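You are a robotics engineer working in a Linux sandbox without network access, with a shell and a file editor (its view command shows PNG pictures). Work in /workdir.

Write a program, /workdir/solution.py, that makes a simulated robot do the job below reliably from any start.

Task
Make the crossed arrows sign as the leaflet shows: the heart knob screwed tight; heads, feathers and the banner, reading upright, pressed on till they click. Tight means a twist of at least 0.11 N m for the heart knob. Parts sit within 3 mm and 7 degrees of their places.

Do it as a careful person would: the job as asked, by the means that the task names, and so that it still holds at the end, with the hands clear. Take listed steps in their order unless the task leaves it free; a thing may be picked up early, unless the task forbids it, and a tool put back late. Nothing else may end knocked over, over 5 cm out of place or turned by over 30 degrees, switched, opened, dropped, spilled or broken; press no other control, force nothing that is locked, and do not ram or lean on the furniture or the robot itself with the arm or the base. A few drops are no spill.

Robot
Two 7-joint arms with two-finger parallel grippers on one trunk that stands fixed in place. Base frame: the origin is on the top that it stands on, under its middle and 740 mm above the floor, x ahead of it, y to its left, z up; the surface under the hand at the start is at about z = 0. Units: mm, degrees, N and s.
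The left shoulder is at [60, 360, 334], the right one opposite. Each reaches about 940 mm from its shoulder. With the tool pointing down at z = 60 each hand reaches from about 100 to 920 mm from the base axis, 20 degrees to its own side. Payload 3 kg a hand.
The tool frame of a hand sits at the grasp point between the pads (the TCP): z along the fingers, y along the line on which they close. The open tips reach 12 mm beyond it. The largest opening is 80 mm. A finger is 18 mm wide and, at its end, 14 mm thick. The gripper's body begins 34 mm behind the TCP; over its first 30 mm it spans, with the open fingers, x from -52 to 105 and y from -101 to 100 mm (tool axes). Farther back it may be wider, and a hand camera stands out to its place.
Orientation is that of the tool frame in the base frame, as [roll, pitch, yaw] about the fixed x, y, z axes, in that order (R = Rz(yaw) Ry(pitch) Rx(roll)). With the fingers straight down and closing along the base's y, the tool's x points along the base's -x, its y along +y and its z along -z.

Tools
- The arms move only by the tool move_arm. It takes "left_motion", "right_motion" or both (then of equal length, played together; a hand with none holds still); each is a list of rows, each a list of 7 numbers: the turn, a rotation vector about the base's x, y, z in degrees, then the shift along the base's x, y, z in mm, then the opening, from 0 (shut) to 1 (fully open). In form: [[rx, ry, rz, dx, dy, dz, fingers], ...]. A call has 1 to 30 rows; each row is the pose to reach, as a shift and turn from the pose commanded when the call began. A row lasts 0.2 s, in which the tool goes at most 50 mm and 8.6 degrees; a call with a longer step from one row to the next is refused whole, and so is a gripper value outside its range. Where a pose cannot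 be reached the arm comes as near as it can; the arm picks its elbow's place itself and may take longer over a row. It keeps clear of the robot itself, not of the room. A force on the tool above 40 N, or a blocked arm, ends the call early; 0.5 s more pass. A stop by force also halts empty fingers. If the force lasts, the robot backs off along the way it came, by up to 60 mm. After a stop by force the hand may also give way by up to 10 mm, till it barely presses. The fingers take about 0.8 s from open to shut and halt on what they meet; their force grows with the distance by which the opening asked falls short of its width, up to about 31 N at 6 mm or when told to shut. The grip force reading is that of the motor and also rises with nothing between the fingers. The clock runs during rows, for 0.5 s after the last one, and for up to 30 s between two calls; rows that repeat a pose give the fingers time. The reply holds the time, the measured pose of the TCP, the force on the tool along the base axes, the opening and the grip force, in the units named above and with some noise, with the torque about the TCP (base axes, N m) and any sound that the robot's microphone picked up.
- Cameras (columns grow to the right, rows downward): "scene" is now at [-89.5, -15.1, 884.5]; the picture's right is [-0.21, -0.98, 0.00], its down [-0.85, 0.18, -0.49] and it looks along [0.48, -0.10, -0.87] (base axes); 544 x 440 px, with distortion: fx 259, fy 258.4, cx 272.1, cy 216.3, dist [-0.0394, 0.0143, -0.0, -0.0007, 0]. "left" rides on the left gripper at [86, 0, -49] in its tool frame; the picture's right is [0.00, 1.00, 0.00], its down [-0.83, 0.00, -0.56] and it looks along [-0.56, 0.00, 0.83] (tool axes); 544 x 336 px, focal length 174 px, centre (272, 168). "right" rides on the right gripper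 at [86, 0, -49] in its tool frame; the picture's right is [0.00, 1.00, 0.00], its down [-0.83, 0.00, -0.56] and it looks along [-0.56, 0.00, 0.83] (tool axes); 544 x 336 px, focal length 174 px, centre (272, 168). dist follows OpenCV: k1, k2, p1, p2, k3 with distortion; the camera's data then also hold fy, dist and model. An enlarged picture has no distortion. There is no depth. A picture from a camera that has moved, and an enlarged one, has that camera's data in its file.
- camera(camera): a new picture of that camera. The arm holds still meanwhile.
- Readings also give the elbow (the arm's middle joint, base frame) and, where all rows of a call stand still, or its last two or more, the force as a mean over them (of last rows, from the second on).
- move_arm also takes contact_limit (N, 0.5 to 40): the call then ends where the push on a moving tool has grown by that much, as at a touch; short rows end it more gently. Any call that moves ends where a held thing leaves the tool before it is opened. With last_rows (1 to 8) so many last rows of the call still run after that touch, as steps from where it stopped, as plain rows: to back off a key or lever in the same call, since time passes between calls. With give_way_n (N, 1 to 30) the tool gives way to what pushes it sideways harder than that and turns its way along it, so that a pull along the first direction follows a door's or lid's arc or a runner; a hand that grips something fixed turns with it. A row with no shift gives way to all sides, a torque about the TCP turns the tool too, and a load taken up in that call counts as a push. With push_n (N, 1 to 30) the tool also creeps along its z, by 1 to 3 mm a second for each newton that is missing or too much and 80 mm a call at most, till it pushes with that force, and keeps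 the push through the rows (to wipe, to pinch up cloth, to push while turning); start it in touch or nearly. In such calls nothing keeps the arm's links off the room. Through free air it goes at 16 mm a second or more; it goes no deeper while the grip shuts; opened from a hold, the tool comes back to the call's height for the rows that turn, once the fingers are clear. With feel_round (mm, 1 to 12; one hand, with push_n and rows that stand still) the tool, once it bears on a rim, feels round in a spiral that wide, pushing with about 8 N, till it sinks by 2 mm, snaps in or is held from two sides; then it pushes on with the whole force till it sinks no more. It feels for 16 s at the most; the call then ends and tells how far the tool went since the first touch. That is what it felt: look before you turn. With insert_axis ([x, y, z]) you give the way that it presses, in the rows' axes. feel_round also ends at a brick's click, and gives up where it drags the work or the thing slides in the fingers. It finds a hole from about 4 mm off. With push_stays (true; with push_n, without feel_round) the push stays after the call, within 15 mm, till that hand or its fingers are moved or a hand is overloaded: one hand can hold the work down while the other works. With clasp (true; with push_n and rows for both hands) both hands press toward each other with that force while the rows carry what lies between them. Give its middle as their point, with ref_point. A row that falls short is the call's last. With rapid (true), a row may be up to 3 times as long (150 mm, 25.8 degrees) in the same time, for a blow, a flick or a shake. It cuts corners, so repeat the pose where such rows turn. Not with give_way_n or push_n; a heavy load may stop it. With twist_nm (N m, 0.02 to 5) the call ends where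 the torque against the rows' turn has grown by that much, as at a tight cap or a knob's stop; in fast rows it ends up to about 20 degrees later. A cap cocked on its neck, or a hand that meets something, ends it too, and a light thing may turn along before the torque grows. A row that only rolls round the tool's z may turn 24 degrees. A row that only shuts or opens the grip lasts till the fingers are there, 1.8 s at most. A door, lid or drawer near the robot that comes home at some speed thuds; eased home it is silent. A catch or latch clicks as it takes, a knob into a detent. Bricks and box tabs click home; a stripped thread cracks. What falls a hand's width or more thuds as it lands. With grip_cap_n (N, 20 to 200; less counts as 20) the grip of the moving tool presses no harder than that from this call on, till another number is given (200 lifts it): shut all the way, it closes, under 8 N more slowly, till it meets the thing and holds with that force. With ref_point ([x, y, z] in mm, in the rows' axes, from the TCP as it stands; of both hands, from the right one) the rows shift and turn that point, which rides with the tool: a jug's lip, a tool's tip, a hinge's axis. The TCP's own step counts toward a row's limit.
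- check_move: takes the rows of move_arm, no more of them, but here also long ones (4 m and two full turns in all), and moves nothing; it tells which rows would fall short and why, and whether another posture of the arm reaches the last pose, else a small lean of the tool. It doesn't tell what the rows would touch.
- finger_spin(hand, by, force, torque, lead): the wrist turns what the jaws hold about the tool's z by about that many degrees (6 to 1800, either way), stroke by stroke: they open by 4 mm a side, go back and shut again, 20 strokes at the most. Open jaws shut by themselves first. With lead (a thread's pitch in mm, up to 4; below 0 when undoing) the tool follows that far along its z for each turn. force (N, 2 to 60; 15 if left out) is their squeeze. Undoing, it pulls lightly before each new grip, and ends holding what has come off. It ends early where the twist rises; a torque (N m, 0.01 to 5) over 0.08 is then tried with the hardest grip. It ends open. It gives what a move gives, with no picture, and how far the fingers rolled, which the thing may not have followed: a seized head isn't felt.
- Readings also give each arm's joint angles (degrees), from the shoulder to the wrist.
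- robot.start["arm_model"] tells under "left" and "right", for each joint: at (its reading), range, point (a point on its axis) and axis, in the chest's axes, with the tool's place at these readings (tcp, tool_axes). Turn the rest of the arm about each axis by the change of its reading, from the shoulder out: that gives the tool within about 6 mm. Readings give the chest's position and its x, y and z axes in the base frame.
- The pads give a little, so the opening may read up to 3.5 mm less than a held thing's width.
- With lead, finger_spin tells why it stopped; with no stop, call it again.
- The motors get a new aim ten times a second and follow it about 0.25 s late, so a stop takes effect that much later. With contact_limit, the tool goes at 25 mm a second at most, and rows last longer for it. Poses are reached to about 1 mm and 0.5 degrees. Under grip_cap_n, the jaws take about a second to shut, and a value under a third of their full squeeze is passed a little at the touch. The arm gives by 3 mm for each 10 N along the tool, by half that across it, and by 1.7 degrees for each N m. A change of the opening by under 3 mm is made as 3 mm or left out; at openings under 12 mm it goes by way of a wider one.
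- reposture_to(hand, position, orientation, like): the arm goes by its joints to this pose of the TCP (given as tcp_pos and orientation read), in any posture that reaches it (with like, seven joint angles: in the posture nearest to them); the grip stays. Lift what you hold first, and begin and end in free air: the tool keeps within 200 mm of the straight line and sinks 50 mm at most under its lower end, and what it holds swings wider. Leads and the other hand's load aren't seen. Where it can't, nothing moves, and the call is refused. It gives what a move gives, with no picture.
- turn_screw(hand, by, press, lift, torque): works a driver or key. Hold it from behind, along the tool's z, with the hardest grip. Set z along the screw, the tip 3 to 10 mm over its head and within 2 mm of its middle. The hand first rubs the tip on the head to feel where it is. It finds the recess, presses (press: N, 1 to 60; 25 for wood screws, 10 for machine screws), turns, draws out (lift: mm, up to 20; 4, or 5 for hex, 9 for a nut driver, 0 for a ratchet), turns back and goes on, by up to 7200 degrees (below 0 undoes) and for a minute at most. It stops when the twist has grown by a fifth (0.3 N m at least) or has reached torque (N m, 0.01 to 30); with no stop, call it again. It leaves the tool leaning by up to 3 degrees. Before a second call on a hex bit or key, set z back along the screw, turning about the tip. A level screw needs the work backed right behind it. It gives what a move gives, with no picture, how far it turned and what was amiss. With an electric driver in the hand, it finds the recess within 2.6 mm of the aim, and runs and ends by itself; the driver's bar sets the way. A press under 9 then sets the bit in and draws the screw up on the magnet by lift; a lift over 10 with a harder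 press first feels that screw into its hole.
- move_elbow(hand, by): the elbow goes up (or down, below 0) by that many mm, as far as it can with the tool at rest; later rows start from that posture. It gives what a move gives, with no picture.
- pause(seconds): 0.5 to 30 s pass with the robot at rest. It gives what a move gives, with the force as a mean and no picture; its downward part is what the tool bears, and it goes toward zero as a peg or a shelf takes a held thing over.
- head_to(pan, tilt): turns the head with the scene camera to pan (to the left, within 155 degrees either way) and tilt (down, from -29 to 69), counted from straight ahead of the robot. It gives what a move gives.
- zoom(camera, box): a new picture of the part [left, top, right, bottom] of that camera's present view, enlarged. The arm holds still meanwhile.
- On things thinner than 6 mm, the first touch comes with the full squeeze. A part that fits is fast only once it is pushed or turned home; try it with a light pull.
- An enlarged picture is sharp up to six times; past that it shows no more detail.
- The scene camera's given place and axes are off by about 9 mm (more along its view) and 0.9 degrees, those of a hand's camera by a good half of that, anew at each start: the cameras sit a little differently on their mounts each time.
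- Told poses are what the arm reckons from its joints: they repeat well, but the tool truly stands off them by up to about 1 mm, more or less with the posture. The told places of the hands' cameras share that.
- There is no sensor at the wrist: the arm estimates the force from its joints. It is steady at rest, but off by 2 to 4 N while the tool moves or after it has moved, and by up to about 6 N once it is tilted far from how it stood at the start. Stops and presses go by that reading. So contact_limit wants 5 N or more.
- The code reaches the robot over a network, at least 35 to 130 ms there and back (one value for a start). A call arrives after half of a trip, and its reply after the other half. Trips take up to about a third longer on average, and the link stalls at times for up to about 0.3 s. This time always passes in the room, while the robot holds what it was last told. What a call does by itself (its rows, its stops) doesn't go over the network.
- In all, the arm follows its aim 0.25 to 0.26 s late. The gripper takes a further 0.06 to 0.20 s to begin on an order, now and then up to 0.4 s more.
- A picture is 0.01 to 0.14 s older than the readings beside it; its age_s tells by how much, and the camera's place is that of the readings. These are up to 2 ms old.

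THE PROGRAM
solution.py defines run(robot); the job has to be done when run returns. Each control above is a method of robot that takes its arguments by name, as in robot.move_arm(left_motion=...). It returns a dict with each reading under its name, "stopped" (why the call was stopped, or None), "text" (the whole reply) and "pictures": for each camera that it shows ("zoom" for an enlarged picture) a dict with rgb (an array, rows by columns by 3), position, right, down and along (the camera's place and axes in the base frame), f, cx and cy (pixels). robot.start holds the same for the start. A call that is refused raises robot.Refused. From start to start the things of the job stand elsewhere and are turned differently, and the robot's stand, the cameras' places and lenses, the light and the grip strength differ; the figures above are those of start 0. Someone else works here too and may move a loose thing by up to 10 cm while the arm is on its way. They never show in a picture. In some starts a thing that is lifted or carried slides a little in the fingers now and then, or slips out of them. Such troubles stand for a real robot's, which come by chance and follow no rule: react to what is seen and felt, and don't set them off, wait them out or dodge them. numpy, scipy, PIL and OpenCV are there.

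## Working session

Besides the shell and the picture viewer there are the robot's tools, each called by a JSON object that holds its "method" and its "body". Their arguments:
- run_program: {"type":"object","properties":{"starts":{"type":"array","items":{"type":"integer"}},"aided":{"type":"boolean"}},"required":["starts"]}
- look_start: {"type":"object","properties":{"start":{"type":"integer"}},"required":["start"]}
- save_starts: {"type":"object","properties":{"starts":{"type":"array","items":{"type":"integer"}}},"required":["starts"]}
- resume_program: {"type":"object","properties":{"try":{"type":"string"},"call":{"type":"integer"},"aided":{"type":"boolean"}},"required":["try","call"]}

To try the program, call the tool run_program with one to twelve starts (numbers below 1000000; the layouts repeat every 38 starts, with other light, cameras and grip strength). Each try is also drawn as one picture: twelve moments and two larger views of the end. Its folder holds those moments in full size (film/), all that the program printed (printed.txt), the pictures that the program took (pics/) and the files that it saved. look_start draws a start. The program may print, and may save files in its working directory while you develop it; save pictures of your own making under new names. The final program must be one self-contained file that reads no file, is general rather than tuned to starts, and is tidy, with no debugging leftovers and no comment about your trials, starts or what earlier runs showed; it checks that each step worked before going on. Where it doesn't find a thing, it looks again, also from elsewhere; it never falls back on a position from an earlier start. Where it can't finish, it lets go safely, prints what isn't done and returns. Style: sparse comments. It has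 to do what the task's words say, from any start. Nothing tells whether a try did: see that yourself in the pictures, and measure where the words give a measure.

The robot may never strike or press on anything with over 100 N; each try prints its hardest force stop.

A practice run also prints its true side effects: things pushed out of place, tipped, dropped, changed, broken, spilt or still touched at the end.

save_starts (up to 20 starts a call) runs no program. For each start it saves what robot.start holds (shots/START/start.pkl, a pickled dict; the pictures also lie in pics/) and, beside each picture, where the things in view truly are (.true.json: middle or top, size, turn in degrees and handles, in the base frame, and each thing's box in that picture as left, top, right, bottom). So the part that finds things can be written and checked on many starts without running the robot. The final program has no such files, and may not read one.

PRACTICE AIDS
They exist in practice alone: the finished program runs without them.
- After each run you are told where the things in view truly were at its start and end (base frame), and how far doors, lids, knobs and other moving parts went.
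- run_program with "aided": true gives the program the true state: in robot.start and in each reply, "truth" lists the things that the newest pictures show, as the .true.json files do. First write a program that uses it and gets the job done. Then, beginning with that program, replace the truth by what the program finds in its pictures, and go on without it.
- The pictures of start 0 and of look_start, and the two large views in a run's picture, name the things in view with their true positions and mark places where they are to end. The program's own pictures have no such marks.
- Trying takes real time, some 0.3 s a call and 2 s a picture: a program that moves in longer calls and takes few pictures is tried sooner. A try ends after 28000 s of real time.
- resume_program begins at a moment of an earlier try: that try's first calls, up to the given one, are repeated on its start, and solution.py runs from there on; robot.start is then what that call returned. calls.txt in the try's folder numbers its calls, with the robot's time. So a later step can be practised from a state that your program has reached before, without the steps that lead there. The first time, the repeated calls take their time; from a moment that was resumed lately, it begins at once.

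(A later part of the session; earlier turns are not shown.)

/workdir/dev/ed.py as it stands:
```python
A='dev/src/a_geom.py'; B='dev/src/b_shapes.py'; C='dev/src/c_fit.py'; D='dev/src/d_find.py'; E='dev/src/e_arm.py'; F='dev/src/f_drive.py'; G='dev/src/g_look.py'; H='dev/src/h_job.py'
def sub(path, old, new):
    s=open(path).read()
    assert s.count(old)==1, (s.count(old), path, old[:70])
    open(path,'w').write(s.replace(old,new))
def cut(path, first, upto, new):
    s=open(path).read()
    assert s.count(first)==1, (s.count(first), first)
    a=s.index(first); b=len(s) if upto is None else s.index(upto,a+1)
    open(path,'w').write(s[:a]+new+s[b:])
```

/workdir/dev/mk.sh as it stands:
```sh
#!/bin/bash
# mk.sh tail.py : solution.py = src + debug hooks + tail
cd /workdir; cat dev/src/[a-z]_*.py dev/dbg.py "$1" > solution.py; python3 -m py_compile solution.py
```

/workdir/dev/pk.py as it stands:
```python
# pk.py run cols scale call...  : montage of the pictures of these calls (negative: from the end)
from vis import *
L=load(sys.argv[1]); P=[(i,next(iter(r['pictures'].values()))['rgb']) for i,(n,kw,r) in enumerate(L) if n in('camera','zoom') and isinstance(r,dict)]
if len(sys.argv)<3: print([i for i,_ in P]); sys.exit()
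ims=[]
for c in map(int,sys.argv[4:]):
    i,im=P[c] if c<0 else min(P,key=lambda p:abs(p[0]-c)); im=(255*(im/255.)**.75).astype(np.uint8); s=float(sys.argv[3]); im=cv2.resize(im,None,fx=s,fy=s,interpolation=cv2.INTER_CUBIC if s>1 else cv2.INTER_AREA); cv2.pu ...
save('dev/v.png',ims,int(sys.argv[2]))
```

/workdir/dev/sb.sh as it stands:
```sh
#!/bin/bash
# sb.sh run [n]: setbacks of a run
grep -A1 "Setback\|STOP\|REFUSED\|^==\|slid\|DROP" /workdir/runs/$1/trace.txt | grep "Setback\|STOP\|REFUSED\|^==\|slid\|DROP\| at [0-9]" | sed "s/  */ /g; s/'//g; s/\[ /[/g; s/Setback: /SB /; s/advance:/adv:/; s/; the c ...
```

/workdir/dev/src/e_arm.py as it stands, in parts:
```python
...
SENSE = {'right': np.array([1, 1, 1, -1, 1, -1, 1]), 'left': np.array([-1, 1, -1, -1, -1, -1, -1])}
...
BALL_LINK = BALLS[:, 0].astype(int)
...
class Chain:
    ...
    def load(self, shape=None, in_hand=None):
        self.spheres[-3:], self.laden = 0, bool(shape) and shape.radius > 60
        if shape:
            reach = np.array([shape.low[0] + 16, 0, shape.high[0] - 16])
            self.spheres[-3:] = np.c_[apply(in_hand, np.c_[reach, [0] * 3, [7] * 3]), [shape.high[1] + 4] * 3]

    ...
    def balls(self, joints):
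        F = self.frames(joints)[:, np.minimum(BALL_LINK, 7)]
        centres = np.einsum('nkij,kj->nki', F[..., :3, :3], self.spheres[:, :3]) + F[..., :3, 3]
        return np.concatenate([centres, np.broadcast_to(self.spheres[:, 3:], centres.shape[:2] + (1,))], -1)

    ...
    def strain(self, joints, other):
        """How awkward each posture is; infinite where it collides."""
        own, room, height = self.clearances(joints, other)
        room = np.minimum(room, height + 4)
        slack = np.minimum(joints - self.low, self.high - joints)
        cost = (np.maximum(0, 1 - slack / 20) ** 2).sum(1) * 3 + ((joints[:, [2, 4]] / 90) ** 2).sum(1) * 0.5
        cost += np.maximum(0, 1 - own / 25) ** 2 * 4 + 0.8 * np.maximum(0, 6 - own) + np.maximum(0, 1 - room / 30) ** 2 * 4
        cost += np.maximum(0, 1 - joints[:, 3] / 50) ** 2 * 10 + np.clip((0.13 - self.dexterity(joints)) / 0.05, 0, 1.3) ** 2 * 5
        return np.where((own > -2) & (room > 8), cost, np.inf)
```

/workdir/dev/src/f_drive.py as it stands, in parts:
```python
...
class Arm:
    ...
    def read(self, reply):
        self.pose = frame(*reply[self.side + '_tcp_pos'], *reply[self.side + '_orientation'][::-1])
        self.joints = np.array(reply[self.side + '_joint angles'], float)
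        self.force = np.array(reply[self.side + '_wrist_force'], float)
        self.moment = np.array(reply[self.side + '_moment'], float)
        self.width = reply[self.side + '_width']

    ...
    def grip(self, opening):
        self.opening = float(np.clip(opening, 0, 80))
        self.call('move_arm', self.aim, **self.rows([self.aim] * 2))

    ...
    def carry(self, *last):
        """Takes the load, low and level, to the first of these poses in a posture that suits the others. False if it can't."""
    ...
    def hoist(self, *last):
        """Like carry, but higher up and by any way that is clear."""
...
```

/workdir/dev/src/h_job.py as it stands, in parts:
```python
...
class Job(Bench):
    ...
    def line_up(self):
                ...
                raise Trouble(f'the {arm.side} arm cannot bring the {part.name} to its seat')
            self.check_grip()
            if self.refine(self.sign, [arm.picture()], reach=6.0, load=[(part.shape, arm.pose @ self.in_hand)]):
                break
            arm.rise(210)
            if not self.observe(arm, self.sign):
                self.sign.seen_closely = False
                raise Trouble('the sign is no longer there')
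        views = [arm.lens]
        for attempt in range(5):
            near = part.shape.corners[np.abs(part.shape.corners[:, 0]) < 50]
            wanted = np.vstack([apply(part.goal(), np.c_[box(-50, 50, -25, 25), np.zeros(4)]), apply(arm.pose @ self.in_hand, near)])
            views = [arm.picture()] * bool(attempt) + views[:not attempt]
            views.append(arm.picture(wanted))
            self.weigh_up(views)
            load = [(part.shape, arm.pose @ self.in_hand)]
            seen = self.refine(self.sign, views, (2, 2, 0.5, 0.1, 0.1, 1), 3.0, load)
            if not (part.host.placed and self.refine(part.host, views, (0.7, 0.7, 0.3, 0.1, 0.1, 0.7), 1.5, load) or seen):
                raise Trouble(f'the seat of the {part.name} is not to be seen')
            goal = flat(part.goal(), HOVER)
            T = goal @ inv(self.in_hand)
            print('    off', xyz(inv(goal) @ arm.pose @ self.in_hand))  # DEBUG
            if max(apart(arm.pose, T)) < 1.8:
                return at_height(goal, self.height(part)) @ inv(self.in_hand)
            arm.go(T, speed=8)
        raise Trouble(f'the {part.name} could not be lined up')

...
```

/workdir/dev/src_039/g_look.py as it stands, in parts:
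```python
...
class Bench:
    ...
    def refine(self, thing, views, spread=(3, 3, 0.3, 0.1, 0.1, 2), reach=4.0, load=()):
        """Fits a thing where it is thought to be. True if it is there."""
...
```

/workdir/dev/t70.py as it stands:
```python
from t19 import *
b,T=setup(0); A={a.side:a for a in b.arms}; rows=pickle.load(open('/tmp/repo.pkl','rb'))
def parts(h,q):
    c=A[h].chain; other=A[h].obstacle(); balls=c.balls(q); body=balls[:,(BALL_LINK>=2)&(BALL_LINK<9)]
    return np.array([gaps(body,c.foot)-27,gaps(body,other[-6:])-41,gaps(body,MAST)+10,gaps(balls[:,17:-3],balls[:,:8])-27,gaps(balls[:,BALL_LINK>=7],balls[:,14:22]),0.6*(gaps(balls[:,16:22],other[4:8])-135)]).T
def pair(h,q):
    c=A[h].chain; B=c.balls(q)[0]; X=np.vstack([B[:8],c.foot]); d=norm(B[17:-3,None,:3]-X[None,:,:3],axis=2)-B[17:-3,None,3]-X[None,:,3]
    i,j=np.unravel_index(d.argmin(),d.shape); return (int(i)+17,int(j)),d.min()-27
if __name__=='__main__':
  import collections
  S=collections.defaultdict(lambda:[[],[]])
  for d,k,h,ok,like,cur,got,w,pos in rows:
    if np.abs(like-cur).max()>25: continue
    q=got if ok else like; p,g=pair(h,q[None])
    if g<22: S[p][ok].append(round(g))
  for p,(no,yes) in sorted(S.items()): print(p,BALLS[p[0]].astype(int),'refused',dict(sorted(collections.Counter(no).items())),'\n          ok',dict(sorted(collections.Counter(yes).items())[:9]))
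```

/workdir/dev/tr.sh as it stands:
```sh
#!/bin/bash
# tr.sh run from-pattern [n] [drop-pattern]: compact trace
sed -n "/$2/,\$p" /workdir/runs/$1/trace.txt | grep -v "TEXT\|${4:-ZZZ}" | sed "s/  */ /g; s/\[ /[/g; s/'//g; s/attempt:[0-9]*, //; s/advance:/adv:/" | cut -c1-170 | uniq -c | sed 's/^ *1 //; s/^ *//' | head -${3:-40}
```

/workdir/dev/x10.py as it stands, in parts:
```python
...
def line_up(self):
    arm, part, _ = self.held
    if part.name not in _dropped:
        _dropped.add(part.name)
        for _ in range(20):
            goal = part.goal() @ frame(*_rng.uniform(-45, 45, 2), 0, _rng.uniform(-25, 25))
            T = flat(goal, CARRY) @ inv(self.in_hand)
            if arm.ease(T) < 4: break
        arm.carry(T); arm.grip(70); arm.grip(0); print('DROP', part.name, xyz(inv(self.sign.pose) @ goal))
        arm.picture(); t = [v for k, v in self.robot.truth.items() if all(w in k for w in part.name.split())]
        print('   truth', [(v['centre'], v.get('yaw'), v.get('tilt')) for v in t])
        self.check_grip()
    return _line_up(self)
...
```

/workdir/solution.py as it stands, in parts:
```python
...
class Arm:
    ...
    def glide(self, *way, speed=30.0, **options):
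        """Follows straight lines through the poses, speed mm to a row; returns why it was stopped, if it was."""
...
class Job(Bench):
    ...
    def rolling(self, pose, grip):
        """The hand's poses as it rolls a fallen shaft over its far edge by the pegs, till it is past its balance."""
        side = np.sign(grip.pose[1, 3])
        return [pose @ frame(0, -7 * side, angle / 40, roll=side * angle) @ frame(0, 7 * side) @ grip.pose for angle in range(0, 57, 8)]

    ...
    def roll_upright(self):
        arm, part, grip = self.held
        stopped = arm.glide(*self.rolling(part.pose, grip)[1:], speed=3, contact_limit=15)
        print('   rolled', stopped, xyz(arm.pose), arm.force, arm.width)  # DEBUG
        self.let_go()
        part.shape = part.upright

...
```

```bash
cd /workdir/dev; cat > t78.py <<'E'
from t70 import *
import collections
for side in('left','right'):
  S=collections.defaultdict(lambda:[0,0])
  for d,k,h,ok,like,cur,got,w,pos in rows:
    if h!=side or np.abs(like-cur).max()>45: continue
    S[(int(np.digitize(like[3],[150,158,162,166,170])),int(np.digitize(like[2],[-110,-80,-55,-30,30,55,80,110])))][ok]+=1
  print(side,'cols q3: <-110,-80,-55,-30,30,55,80,110')
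  for a in range(6): print(['<150','150','158','162','166','170'][a],' '.join('%3d/%-5d'%(S[a,b][0],sum(S[a,b])) for b in range(9)))
# does the arm land on the posture asked for?
E=[(np.abs(got-like).max(),h,like) for d,k,h,ok,like,cur,got,w,pos in rows if ok and like[2]>55 and like[3]>158 and h=='left']
print(np.percentile([e[0] for e in E],[50,75,90,99]))
E
python3 t78.py; python3 - <<'E'
import pickle
L=pickle.load(open('/workdir/runs/042_start82/log.pkl','rb'))
for k,(n,kw,r) in enumerate(L):
    if isinstance(r,dict) and r.get('stopped') and 'as much as was asked' not in r['stopped']: print(k,n,{a:b for a,b in kw.items() if 'motion' not in a and a not in('like','orientation')},r['stopped'][:120])
E
./sb.sh 042_start82 160 | grep -v "REFUSED" | cut -c1-170 | head -14
```

```text
left cols q3: <-110,-80,-55,-30,30,55,80,110
<150   0/0       0/0       0/0       0/1      12/1648    2/298     3/58      0/5       0/0    
150   0/0       0/0       0/1       0/1       0/38      0/10      0/15      0/11      0/0    
158   0/0       0/0       0/0       0/0       0/35      0/10      1/30      8/15      0/0    
162   0/0       0/0       0/0       0/16      0/198     0/16     17/46     36/49      0/7    
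166   2/2       5/5       0/0       0/11      0/174     1/36      5/7      21/26      0/1    
170   0/0       6/8       2/9       5/9      43/85      9/42      0/1       7/9       1/7    
right cols q3: <-110,-80,-55,-30,30,55,80,110
<150   0/0       0/85      0/40      0/212    11/493    23/264    13/44      0/12      0/0    
150   0/2       2/34      0/125     0/101     0/266     0/95      0/11      0/2       0/1    
158   0/6       0/46      0/554     0/155     0/273     0/32      0/8       0/4       0/35   
162   0/4       0/275     1/1032    0/73      0/1778    0/24      0/6       2/3       0/13   
166   0/9       0/480     0/618     0/10      0/306     0/3       0/2       0/5       0/15   
170   0/5       0/137     0/21      0/3       0/26      0/0       0/0       0/17      0/8    
[2.07 2.77 3.51 6.96]
95 reposture_to {'hand': 'right', 'position': [364.3494850656374, 27.421878922677934, 80.19830168574657]} stopped (right hand): the held thing left the tool; the commanded pose is now the measured one
989 move_arm {} stopped in row 5 (left hand): the held thing left the tool; the commanded pose is now the measured one
1084 move_arm {'push_n': 30} stopped in row 7 (right hand): the force on the tool passed its limit at 40 N (the readings are from after the stop); th

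== white shaft call 12
SB FORCED. at 67 [adv:2009, attach:1726, _i:2150]
STOP 95 repo stopped (right hand): the held thing left the tool
SB the right arm was stopped (stopped (right hand): the held thing left the tool). at 95 [adv:2009, attach:1725, line_up:1675, carry:989, swing_level:1023, swing:954]
SB the left arm cannot move that way. at 177 [adv:2012, lay:1662, hoist:1003, go:852, glide:827, inch:831, follow:848]
== brown shaft call 274
SB FORCED. at 299 [adv:2009, attach:1726, _i:2150]
== heart knob call 406
SB FORCED. at 445 [adv:2009, attach:1726, _i:2150]
== white head call 650
SB FORCED. at 677 [adv:2009, attach:1726, _i:2150]
== brown head call 732
SB FORCED. at 765 [adv:2009, attach:1726, _i:2150]
```

```bash
cd /workdir/dev; cat > t79.py <<'E'
from t70 import *
np.set_printoptions(precision=0,suppress=True,linewidth=200)
Q=[];ok=[];hs=[]
for d,k,h,o,like,cur,got,w,pos in rows:
    if np.abs(like-cur).max()>45 or like[3]<156 or (not o and pos[2]<62): continue
    Q.append(A[h].chain.balls(got if o else like)[0][:-3]); ok.append(o); hs.append((h,(got if o else like)*SENSE[h]))
Q=np.array(Q); ok=np.array(ok); print(len(ok),(~ok).sum())
D=norm(Q[:,:,None,:3]-Q[:,None,:,:3],axis=3)-Q[:,:,None,3]-Q[:,None,:,3]
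res=[]
for i in range(Q.shape[1]):
    for j in range(i):
        if BALL_LINK[i]-BALL_LINK[j]<2: continue
        r=np.percentile(D[~ok,i,j],80); res.append((int((D[ok,i,j]<r).sum()),i,j,round(r)))
print(sorted(res)[:8])
P=np.array([q for h,q in hs]); L=np.array([h=='left' for h,q in hs])
for name,m in(('left',L),('right',~L)):
  print(name,'physical q5 bins')
  for lo in(158,162,166,170):
    print(lo,' '.join('%d:%d/%d'%(b,(~ok&s).sum(),s.sum()) for b in range(-165,165,30) for s in [m&(-P[:,3]>=lo)&(-P[:,3]<lo+4)&(P[:,4]>=b)&(P[:,4]<b+30)] if s.any()))
E
python3 t79.py
```

```text
7054 100
[(324, 34, 23, 87), (339, 33, 23, 126), (388, 42, 26, 106), (484, 42, 25, 78), (529, 43, 26, 86), (574, 43, 25, 56), (681, 34, 24, 32), (683, 33, 24, 71)]
left physical q5 bins
158 -165:0/2 -45:0/2 -15:0/24 15:0/8 45:2/36 75:7/10
162 -105:0/1 -75:0/1 -45:0/107 -15:0/111 15:0/18 45:34/79 75:13/13 105:0/6 135:0/2
166 -45:0/153 -15:0/65 15:0/5 45:19/19 75:6/6
170 -45:0/65 -15:0/20 15:4/10 45:12/21
right physical q5 bins
158 -165:0/22 -135:0/21 -105:0/1 -75:0/1 -45:0/78 -15:0/140 15:0/188 45:0/345 75:0/219 105:0/5 135:0/38
162 -165:0/25 -135:1/23 -45:0/1088 -15:0/598 15:0/61 45:0/295 75:2/1020 105:0/10 135:0/63
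166 -135:0/1 -45:0/8 -15:0/265 15:0/21 45:0/181 75:0/1035 105:0/22 135:0/6
170 -105:0/2 -75:0/3 -45:0/9 -15:0/14 45:0/75 75:0/115 105:0/7 135:0/1
```

```bash
cd /workdir; python3 - <<'E'
exec(open('dev/ed.py').read())
sub(E,"        return np.where((own > -2)","        elbow_out = np.sin(np.radians(joints[:, 2])) * np.sign(joints[:, 1])\n        cost += 4 * np.clip((elbow_out - 0.8) / 0.12, 0, 1) * np.clip((joints[:, 3] - 158) / 4, 0, 1)\n        return np.where((own > -2)")
E
cd dev; ./tr.sh 042_start279 "== banner" 40 | cut -c1-120; python3 pk.py 042_start279 2 1 1128 1129; ./tr.sh 042_start59 "== white feather" 30 | cut -c1-120
```

```text
== banner call 1058
saw banner [467.1 -351.2 0. 0. 0. -62.3] 0.77 0.99 
fit banner [0.2 0.2 -0.5 0. -0.1 -0. ] 1.0
grip banner right 0 27.2 [0.2 -0.1 -0.2 -0.2 0.1 -0.2] [-0.3 3.2 -0.3] [0. 22. 1. 152. -1. 6. 64.]
fit sign [-2. -0.2 -0. -0.1 -0.1 -0.7] 0.89
held [1.4 0.6 -0.2 0. -0.4 0.1] 0.62
fit sign [1.9 0.3 -0.2 -0.1 0. 0.3] 0.83
off [1.4 1. 18.1 0.1 -0.5 0.4]
held [0.7 0.4 -1.1 -0. -0.4 -0.1] 0.98
fit sign [-1.5 -0.2 0.1 -0.2 -0.1 0.1] 0.65
off [0.6 0.2 -0.6 0.1 -0.1 -0.4]
Setback: FORCED.
at 1084 [adv:2009, attach:1726, _i:2150]
saw banner [358.7 -239.3 0. 0. 0. 1.5] 0.82 1.0 
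fit banner [0.3 0.1 -0.6 -0. -0. -0. ] 1.0
grip banner left 0 27.2 [0.2 -0.3 -0.8 0. 0. -0.1] [-0.3 -1.2 2.3] [63. 48. 0. 96. -0. 36. 65.]
fit sign [-0.4 0.2 0.2 -0.1 -0. 0.1] 0.49
held [1.1 0.9 -2.1 -0. -0.3 0.1] 0.81
fit sign [0.7 0.7 -0.1 -0.1 -0.1 0.3] 0.74
off [0.2 0.2 16.7 -0.2 -0.3 -0.2]
held [1.1 1. -2.2 -0. -0.2 0.2] 0.95
fit sign [-1.2 -0.2 0.5 -0.1 -0.1 0. ] 0.35
Setback: the seat of the banner is not to be seen.
at 1129 [adv:2009, attach:1725, line_up:1694]
saw banner [280. -160.8 0. 0. 0. 1.1] 0.82 0.75 
fit banner [-0.4 -0.1 -1. 0. -0. -0. ] 1.0
grip banner left 7 27.2 [-0.1 0.6 -0.4 0.1 -0.1 -0.1] [1.2 0.2 1.3] [65. 36. 2. 121. -3. 23. -110.]
fit sign [1.7 -0.2 -0.1 -0.1 0.1 -0.1] 0.85
held [-0.5 0.7 -3.3 0. -0.1 -0.1] 0.92
fit sign [0.1 0.1 -0.1 -0.1 0.1 -0. ] 0.85
off [-1.9 1. 16.1 0.1 -0. 0.2]
held [-0.2 0.8 -3. 0. -0.1 0.1] 0.94
fit sign [0. -0.1 -0. 0. 0.1 0. ] 0.75
off [-0.2 0.7 -0.1 0.1 -0. 0.2]
short 0.96 [0.3 -1.1 2.4] [-0.5 -0.2 -0.5 0.1 0. -0.2] 128.4
SOUND 1172 heard snap
push [-5.8 6.4 30.5] [0.5 1.3 1.6 -0.2 0.2 -0.3]
fit sign [0.5 -0.6 -0.2 -0.1 0.1 0.1] 0.78
fit banner [-0.4 0.1 -1.7 0.1 -0.1 0.1] 0.97
saw sign [367.1 13.1 0. 0. 0. 1.2] 0.58 0.77 
== white feather call 837
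saw white feather [367.8 160.3 0. 0. 0. -72.8] 0.96 0.97 
fit white feather [-0.1 -0.1 -0.7 -0. -0.1 0. ] 0.99
grip white feather left 0 43.0 [-0.5 0.2 -0.6 0. 0.2 0.1] [3.5 3.2 1. ] [33. 20. -0. 157. -2. 3. -37.]
fit sign [0.9 -1.6 0.1 0.1 -0. -0.6] 0.92
held [-0.1 0.3 -1.6 0. 0.4 0.1] 0.49
held [-2.5 -0.7 -3. -1. -3.8 2.5] 0.53
Setback: the white feather has slid too far in the fingers.
at 856 [adv:2009, attach:1725, line_up:1690, weigh_up:1629]
saw white feather [159.9 -80.3 0. 0. 0. 40.3] 0.94 1.0 
fit white feather [0. -0. -0.2 -0. 0.1 -0. ] 1.0
grip white feather left 7 43.0 [-0.2 0.3 -0.1 0.2 0. -0.1] [2.3 1.2 1.7] [76. 25. 0. 144. 0. 11. -64.]
fit sign [0.6 0.6 -0.4 0.1 0. -0. ] 0.9
held [-0.3 0.1 -0.6 -0. 0.2 -0.2] 0.9
fit sign [0.1 -0. -0.3 0.1 0. -0. ] 0.92
fit white shaft [0.8 0.6 0.1 -0. 0. 0.1] 0.98
off [-2.1 -0.5 18.4 -0. 0.3 0. ]
held [-0. -0. -0.4 -0. 0.1 -0.1] 0.9
fit sign [-0. 0.2 -0.4 0.1 0. 0. ] 0.92
fit white shaft [0.3 0. 0.1 0. 0. -0. ] 0.98
off [-0.6 0.2 0. 0.1 0. 0.1]
Setback: FORCED.
at 896 [adv:2009, attach:1726, _i:2150]
saw white feather [159.6 -39.6 0. 0. 0. 39.9] 0.98 0.98 
fit white feather [0.1 -0.3 -0.2 -0. 0.1 0. ] 1.0
grip white feather right 7 43.0 [0.2 -0.6 0.1 0. 0.1 0.1] [1.5 -0.8 -0.2] [67. 19. -1. 161. -25. -1. -129.]
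fit sign [-0.1 -0.1 -0.3 0.1 -0. -0.1] 0.93
held [-0.4 0.4 -0.1 -0. 0.3 0.1] 0.93
fit sign [0.1 -0. -0.2 0.1 -0. 0. ] 0.96
fit white shaft [-0.2 0. 0.2 0. 0. 0.1] 1.0
```

View /workdir/dev/v.png

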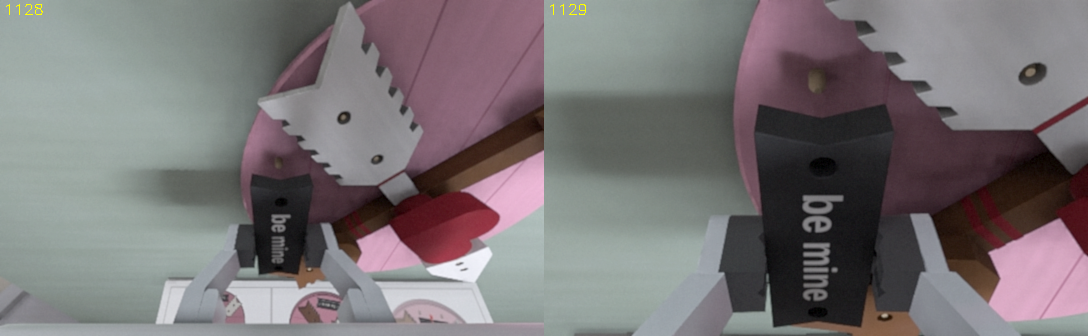

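```bash
cd /workdir; python3 - <<'E'
exec(open('dev/ed.py').read())
sub(H,"        views = [arm.lens]\n        for attempt in range(5):","        views, seen = [arm.lens], False\n        for attempt in range(5):")
sub(H,"""            seen = self.refine(self.sign, views, (2, 2, 0.5, 0.1, 0.1, 1), 3.0, load)
            if not (part.host.placed and self.refine(part.host, views, (0.7, 0.7, 0.3, 0.1, 0.1, 0.7), 1.5, load) or seen):
""","""            seen |= self.refine(self.sign, views, (2, 2, 0.5, 0.1, 0.1, 1), 3.0, load)
            seen |= part.host.placed and self.refine(part.host, views, (0.7, 0.7, 0.3, 0.1, 0.1, 0.7), 1.5, load)
            if not seen:
""")
s=open('dev/x10.py').read()
s=s.replace("        arm.carry(T); arm.grip(70)","        arm.carry(T) or arm.hoist(T); arm.grip(70)")
open('dev/x10.py','w').write(s)
E
dev/mk.sh dev/x10.py
```

```text
(no output)
```

{"method": "run_program", "body": {"starts": [5,11,24,29], "aided": true}}

```text
start 5: the program ran to its end; ended at 2479 s after 962 calls; force stops 0; side effects: none; picture: runs/043_start5/film.png
truly, at the start (base frame, mm): round sign middle [368.0, 0.0, 21.0], turned 3.0 degrees; white arrow shaft middle [371.0, 170.0, 12.0], turned 10.0 degrees; brown arrow shaft middle [292.0, -179.0, 12.0], turned -180.0 degrees; white arrow head middle [307.0, -269.0, 5.0], turned 148.0 degrees; white arrow feather middle [331.0, 318.0, 5.0], turned 61.0 degrees; brown arrow head middle [187.0, 212.0, 5.0], turned 133.0 degrees; brown arrow feather middle [407.0, -280.0, 5.0], turned -154.0 degrees; heart knob middle [234.0, -401.0, 13.0], turned 19.0 degrees; word banner middle [535.0, -397.0, 5.0], turned 6.0 degrees; leaflet middle [627.0, 49.0, 133.0], turned -91.0 degrees
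truly, at the end (base frame, mm): round sign middle [367.0, 0.0, 21.0], turned 3.0 degrees; white arrow shaft middle [367.0, -1.0, 30.0], turned 48.0 degrees; brown arrow shaft middle [345.0, -26.0, 35.0], turned 117.0 degrees; white arrow head middle [307.0, -269.0, 5.0], turned 148.0 degrees; white arrow feather middle [331.0, 318.0, 5.0], turned 61.0 degrees; brown arrow head middle [187.0, 212.0, 5.0], turned 133.0 degrees; brown arrow feather middle [407.0, -280.0, 5.0], turned -154.0 degrees; heart knob middle [234.0, -401.0, 13.0], turned 19.0 degrees; word banner middle [535.0, -397.0, 5.0], turned 6.0 degrees; red short wedge block middle [422.0, 433.0, 9.0], turned -3.0 degrees; pink long wedge block middle [428.0, 506.0, 9.0], turned 4.0 degrees; pink slim slant block middle [283.0, 431.0, 9.0], turned 4.0 degrees; red square block middle [283.0, 504.0, 9.0], turned -178.0 degrees; white square block middle [428.0, 577.0, 9.0], turned -176.0 degrees; teal wide slant block middle [283.0, 577.0, 9.0], turned -176.0 degrees
truly, parts that move: light switch rocker turns from -7 (shut) to 7 (open) degrees: 7 at the start, 7 to 7 on the way, 7 at the end
Not done: brown shaft, heart knob, white head, brown head, white feather, brown feather, banner. setbacks 14 calls 962 cpu 1574

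start 11: the program ran to its end; ended at 1078 s after 650 calls; force stops 0; side effects: none; picture: runs/043_start11/film.png
truly, at the start (base frame, mm): round sign middle [339.0, -441.0, 21.0], turned -87.0 degrees; white arrow shaft middle [438.0, -181.0, 12.0], turned -95.0 degrees; brown arrow shaft middle [281.0, -634.0, 12.0], turned 24.0 degrees; white arrow head middle [420.0, -745.0, 5.0], turned 146.0 degrees; white arrow feather middle [100.0, -176.0, 5.0], turned -175.0 degrees; brown arrow head middle [278.0, -123.0, 5.0], turned -45.0 degrees; brown arrow feather middle [521.0, -767.0, 5.0], turned -167.0 degrees; word banner middle [475.0, -646.0, 5.0], turned 64.0 degrees; leaflet middle [607.0, -287.0, 133.0], turned -87.0 degrees; red short wedge block middle [422.0, 33.0, 9.0], turned -3.0 degrees; pink long wedge block middle [428.0, 106.0, 9.0], turned 4.0 degrees; white square block middle [428.0, 177.0, 9.0], turned -176.0 degrees; pink slim slant block middle [283.0, 31.0, 9.0], turned 4.0 degrees; red square block middle [283.0, 104.0, 9.0], turned -178.0 degrees
truly, at the end (base frame, mm): round sign middle [337.0, -443.0, 21.0], turned -88.0 degrees; white arrow shaft middle [338.0, -443.0, 30.0], turned -43.0 degrees; brown arrow shaft middle [337.0, -442.0, 30.0], turned 48.0 degrees; white arrow head middle [420.0, -745.0, 5.0], turned 146.0 degrees; white arrow feather middle [100.0, -176.0, 5.0], turned -175.0 degrees; brown arrow head middle [278.0, -123.0, 5.0], turned -45.0 degrees; brown arrow feather middle [521.0, -767.0, 5.0], turned -167.0 degrees; heart knob middle [387.0, -442.0, 33.0], turned 28.0 degrees; word banner middle [475.0, -646.0, 5.0], turned 64.0 degrees; quilt frame middle [358.0, 355.0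, 18.0], turned -90.0 degrees; pink long wedge block middle [428.0, 531.0, 9.0], turned 177.0 degrees; leaflet middle [632.0, 355.0, 133.0], turned -90.0 degrees; pink slim slant block middle [428.0, 606.0, 9.0], turned 177.0 degrees; red short wedge block middle [276.0, 604.0, 9.0], turned -178.0 degrees
truly, parts that move: light switch rocker turns from -7 (shut) to 7 (open) degrees: 7 at the start, 7 to 7 on the way, 7 at the end
Not done: heart knob, white head, brown head, white feather, brown feather, banner. setbacks 14 calls 650 cpu 556

start 24: the program ran to its end; ended at 1559 s after 475 calls; force stops 0; side effects: none; picture: runs/043_start24/film.png
truly, at the start (base frame, mm): round sign middle [365.0, -462.0, 21.0], turned -89.0 degrees; white arrow shaft middle [343.0, -229.0, 12.0], turned 66.0 degrees; brown arrow shaft middle [210.0, -670.0, 12.0], turned -162.0 degrees; white arrow head middle [115.0, -514.0, 5.0], turned 167.0 degrees; white arrow feather middle [216.0, -232.0, 5.0], turned 51.0 degrees; brown arrow head middle [447.0, -82.0, 5.0], turned 9.0 degrees; brown arrow feather middle [253.0, -775.0, 5.0], turned -13.0 degrees; heart knob middle [563.0, -727.0, 13.0], turned 168.0 degrees; word banner middle [368.0, -707.0, 5.0], turned 167.0 degrees; red short wedge block middle [422.0, 33.0, 9.0], turned -3.0 degrees; pink long wedge block middle [428.0, 106.0, 9.0], turned 4.0 degrees; pink slim slant block middle [283.0, 31.0, 9.0], turned 4.0 degrees; white square block middle [428.0, 177.0, 9.0], turned -176.0 degrees; red square block middle [283.0, 104.0, 9.0], turned -178.0 degrees
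truly, at the end (base frame, mm): round sign middle [365.0, -462.0, 21.0], turned -89.0 degrees; white arrow shaft middle [366.0, -463.0, 30.0], turned -44.0 degrees; brown arrow shaft middle [367.0, -425.0, 34.0], turned 28.0 degrees; white arrow head middle [115.0, -514.0, 5.0], turned 167.0 degrees; white arrow feather middle [216.0, -232.0, 5.0], turned 51.0 degrees; brown arrow head middle [447.0, -82.0, 5.0], turned 9.0 degrees; brown arrow feather middle [253.0, -775.0, 5.0], turned -13.0 degrees; heart knob middle [563.0, -727.0, 13.0], turned 168.0 degrees; word banner middle [368.0, -707.0, 5.0], turned 167.0 degrees; quilt frame middle [358.0, 355.0, 18.0], turned -90.0 degrees; pink long wedge block middle [428.0, 531.0, 9.0], turned 177.0 degrees; leaflet middle [632.0, 355.0, 133.0], turned -90.0 degrees; pink slim slant block middle [428.0, 606.0, 9.0], turned 177.0 degrees; red short wedge block middle [276.0, 604.0, 9.0], turned -178.0 degrees
truly, parts that move: light switch rocker turns from -7 (shut) to 7 (open) degrees: 7 at the start, 7 to 7 on the way, 7 at the end
Not done: brown shaft, heart knob, white head, brown head, white feather, brown feather, banner. setbacks 13 calls 475 cpu 1186

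start 29: the program ran to its end; ended at 2074 s after 1246 calls; force stops 0; side effects: none; picture: runs/043_start29/film.png
truly, at the start (base frame, mm): round sign middle [340.0, -8.0, 21.0], turned 173.0 degrees; white arrow shaft middle [310.0, 164.0, 12.0], turned -180.0 degrees; brown arrow shaft middle [182.0, -258.0, 12.0], turned -74.0 degrees; white arrow head middle [478.0, -312.0, 5.0], turned 63.0 degrees; white arrow feather middle [401.0, 274.0, 5.0], turned -150.0 degrees; brown arrow head middle [292.0, 282.0, 5.0], turned 25.0 degrees; brown arrow feather middle [449.0, -197.0, 5.0], turned 174.0 degrees; heart knob middle [300.0, -417.0, 13.0], turned -103.0 degrees; word banner middle [278.0, -279.0, 5.0], turned 125.0 degrees; leaflet middle [625.0, -36.0, 133.0], turned -90.0 degrees; light switch rocker middle [734.0, -450.0, 453.0], turned to 7.0 degrees (shut -7.0, open 7.0)
truly, at the end (base frame, mm): round sign middle [340.0, -8.0, 21.0], turned 173.0 degrees; white arrow shaft middle [340.0, -9.0, 30.0], turned -142.0 degrees; brown arrow shaft middle [340.0, -9.0, 30.0], turned -52.0 degrees; white arrow head middle [478.0, -312.0, 5.0], turned 63.0 degrees; white arrow feather middle [401.0, 274.0, 5.0], turned -150.0 degrees; brown arrow head middle [292.0, 282.0, 5.0], turned 25.0 degrees; brown arrow feather middle [449.0, -197.0, 5.0], turned 174.0 degrees; heart knob middle [268.0, -403.0, 16.0], turned -160.0 degrees; word banner middle [278.0, -279.0, 5.0], turned 125.0 degrees; red short wedge block middle [422.0, 433.0, 9.0], turned -3.0 degrees; pink long wedge block middle [428.0, 506.0, 9.0], turned 4.0 degrees; pink slim slant block middle [283.0, 431.0, 9.0], turned 4.0 degrees; red square block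 middle [283.0, 504.0, 9.0], turned -178.0 degrees; white square block middle [428.0, 577.0, 9.0], turned -176.0 degrees; teal wide slant block middle [283.0, 577.0, 9.0], turned -176.0 degrees
truly, parts that move: light switch rocker turns from -7 (shut) to 7 (open) degrees: 7 at the start, 7 to 7 on the way, 7 at the end
Not done: heart knob, white head, brown head, white feather, brown feather, banner. setbacks 18 calls 1246 cpu 729
```

```bash
cd /workdir/dev; cat > t80.py <<'E'
import pickle,numpy as np,glob
n=0
for d in sorted(glob.glob('/workdir/runs/0[234]*')):
    if '043_' in d: continue
    try: L=pickle.load(open(d+'/log.pkl','rb'))
    except Exception: continue
    n+=1; shut={}; prev=None
    for k,(c,kw,r) in enumerate(L):
        if not isinstance(r,dict) or 'left_width' not in r: continue
        for h in('left','right'):
            m=kw.get(h+'_motion')
            if m and len(m)==2 and m[0][6]==0 and r[h+'_width']>5: shut[h]=(r['time_s'],np.array(r[h+'_tcp_pos']),r[h+'_width'])
            if 'left the tool' in str(r.get('stopped')) and f'({h}' in r['stopped'] and h in shut:
                t,p,w=shut[h]; q=np.array(r[h+'_tcp_pos'])
                print(d[14:],k,c[:4],'w',w,'dt %.1f'%(r['time_s']-t),'dz %.0f'%(q-p)[2],'dxy %.0f'%np.linalg.norm((q-p)[:2]))
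print(n)
E
python3 t80.py; for r in 5 11 24 29; do echo "# $r"; grep -A1 "DROP" ../runs/043_start$r/trace.txt | sed 's/  */ /g' | cut -c1-130; grep Setback ../runs/043_start$r/trace.txt | sort | uniq -c; done
```

```text
027_start3 44 move w 15.2 dt 1.5 dz 45 dxy 1
030_start44 168 repo w 42.7 dt 9.2 dz 66 dxy 338
031_start66 88 move w 15.1 dt 1.5 dz 46 dxy 1
031_start66 335 repo w 42.5 dt 10.2 dz -3 dxy 10
031_start66 451 repo w 43.6 dt 4.1 dz 66 dxy 9
032_start66 407 repo w 43.6 dt 5.0 dz 66 dxy 240
033_start80 42 move w 15.2 dt 1.7 dz 59 dxy 0
035_start87 135 move w 15.3 dt 1.7 dz 52 dxy 1
036_start58 514 repo w 43.5 dt 4.0 dz 68 dxy 89
037_start1 59 move w 15.2 dt 1.9 dz 65 dxy 1
038_start3 61 repo w 15.2 dt 11.0 dz 94 dxy 10
038_start7 54 move w 15.0 dt 1.9 dz 64 dxy 0
040_start241 438 repo w 54.0 dt 4.9 dz 61 dxy 44
040_start241 649 move w 27.0 dt 1.9 dz 67 dxy 1
041_start279 298 repo w 14.7 dt 292.6 dz 379 dxy 428
042_start59 222 move w 15.2 dt 1.8 dz 62 dxy 0
042_start82 95 repo w 15.1 dt 3.5 dz 66 dxy 109
042_start82 989 move w 27.0 dt 1.4 dz 45 dxy 5
84
# 5
DROP white shaft [ 13.8 -42.5 18. 0. 0. 25.7]
 truth [([383.0, -40.0, 30.0], 29.0, 0)]
--
DROP brown shaft [ -1.5 -13.3 18. 0. 0. 114.7]
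 truth [([345.0, -26.0, 35.0], 117.0, 180)]
      1 Setback: the brown shaft is not held as it should be.
     11 Setback: the brown shaft is nowhere to be seen.
      1 Setback: the left arm was stopped (stopped (left hand): the held thing left the tool; the commanded pose is now the measured one).
      1 Setback: the white shaft is not held as it should be.
# 11
DROP white shaft [-13.2 -10.3 18. 0. 0. 52.1]
 truth [([347.0, -404.0, 26.0], -48.0, 90)]
--
DROP brown shaft [-20.5 37.7 18. 0. 0. 129.7]
 truth [([395.0, -431.0, 35.0], 37.0, 89)]
--
DROP heart knob [-21.1 33.7 38. 0. 0. 39.1]
 truth [([378.0, -435.0, 35.0], -18.0, 56)]
      1 Setback: the brown shaft is not held as it should be.
      2 Setback: the heart knob is not held as it should be.
      8 Setback: the heart knob is out of reach.
      2 Setback: the heart knob no longer lies as it did.
      1 Setback: the white shaft is not held as it should be.
# 24
DROP white shaft [36.7 3.7 18. 0. 0. 39.9]
 truth [([368.0, -502.0, 30.0], -40.0, 0)]
--
DROP brown shaft [ -9.2 13.6 18. 0. 0. 111. ]
 truth [([367.0, -425.0, 34.0], 28.0, 177)]
      1 Setback: the brown shaft is not held as it should be.
     11 Setback: the brown shaft is out of reach.
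      1 Setback: the white shaft is not held as it should be.
# 29
DROP white shaft [45.1 3.5 18. 0. 0. 63.6]
 truth [([294.0, -8.0, 30.0], -124.0, 0)]
--
DROP brown shaft [-24.8 32.8 18. 0. 0. 113.7]
 truth [([376.0, -39.0, 35.0], -74.0, 93)]
      1 Setback: the brown shaft is not held as it should be.
      1 Setback: the brown shaft no longer lies as it did.
     11 Setback: the heart knob is nowhere to be seen.
      1 Setback: the left hand did not arrive (stopped in row 7 (left hand): the held thing left the tool; the commanded pose is now the measured one).
      2 Setback: the right arm cannot move that way.
      1 Setback: the right hand did not arrive (stopped in row 5 (right hand): the held thing left the tool; the commanded pose is now the measured one).
      1 Setback: the white shaft is not held as it should be.
```

```bash
cd /workdir; python3 - <<'E'
exec(open('dev/ed.py').read())
sub(H,"        stopped = arm.glide(*self.rolling(part.pose, grip)[1:], speed=3, contact_limit=15)\n        print('   rolled', stopped, xyz","        arm.glide(*self.rolling(part.pose, grip)[1:], speed=3, contact_limit=15)\n        print('   rolled', xyz")
E
cat > dev/final.sh <<'E'
#!/bin/bash
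# final.sh: the clean build
cd /workdir; cat dev/src/[a-z]_*.py | grep -v "# DEBUG$" > solution.py; python3 -m py_compile solution.py
python3 - <<'P'
import ast,builtins,re
src=open('/workdir/solution.py').read(); t=ast.parse(src)
stored={n.id for n in ast.walk(t) if isinstance(n,ast.Name) and isinstance(n.ctx,ast.Store)}|{n.name for n in ast.walk(t) if isinstance(n,(ast.FunctionDef,ast.ClassDef))}|{a.arg for a in ast.walk(t) if isinstance(a,ast.arg)}|{(a.asname or a.name) for n in ast.walk(t) if isinstance(n,(ast.Import,ast.ImportFrom)) for a in n.names}|{h.name for h in ast.walk(t) if isinstance(h,ast.ExceptHandler)}
loaded={n.id for n in ast.walk(t) if isinstance(n,ast.Name) and isinstance(n.ctx,ast.Load)}
attrs={n.attr for n in ast.walk(t) if isinstance(n,ast.Attribute) and isinstance(n.ctx,ast.Load)}
print('undefined',loaded-stored-set(dir(builtins)))
print('unused',{s for s in stored if s and s not in loaded and s not in attrs}-{'run','_','__init__'})
print('unread attrs',{n.attr for n in ast.walk(t) if isinstance(n,ast.Attribute) and isinstance(n.ctx,ast.Store)}-attrs)
for f in ast.walk(t):
    if isinstance(f,ast.FunctionDef):
        s={n.id for n in ast.walk(f) if isinstance(n,ast.Name) and isinstance(n.ctx,ast.Store)}|{a.arg for a in f.args.args}; l={n.id for n in ast.walk(f) if isinstance(n,ast.Name) and isinstance(n.ctx,ast.Load)}
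        if s-l-{'_','self'}: print('  local unused',f.name,s-l-{'_','self'})
L=src.splitlines(); print(len(L),'lines;',sum(len(l)>120 for l in L),'over 120;',sum(len(l)>130 for l in L),'over 130;','DEBUG' in src, len(re.findall(r'print\(',src)),'prints')
P
E
chmod +x dev/final.sh; dev/final.sh; cp solution.py dev/clean_044.py
```

```text
undefined set()
unused set()
unread attrs {'holes'}
  local unused edges {'tip'}
2076 lines; 54 over 120; 16 over 130; False 7 prints
```

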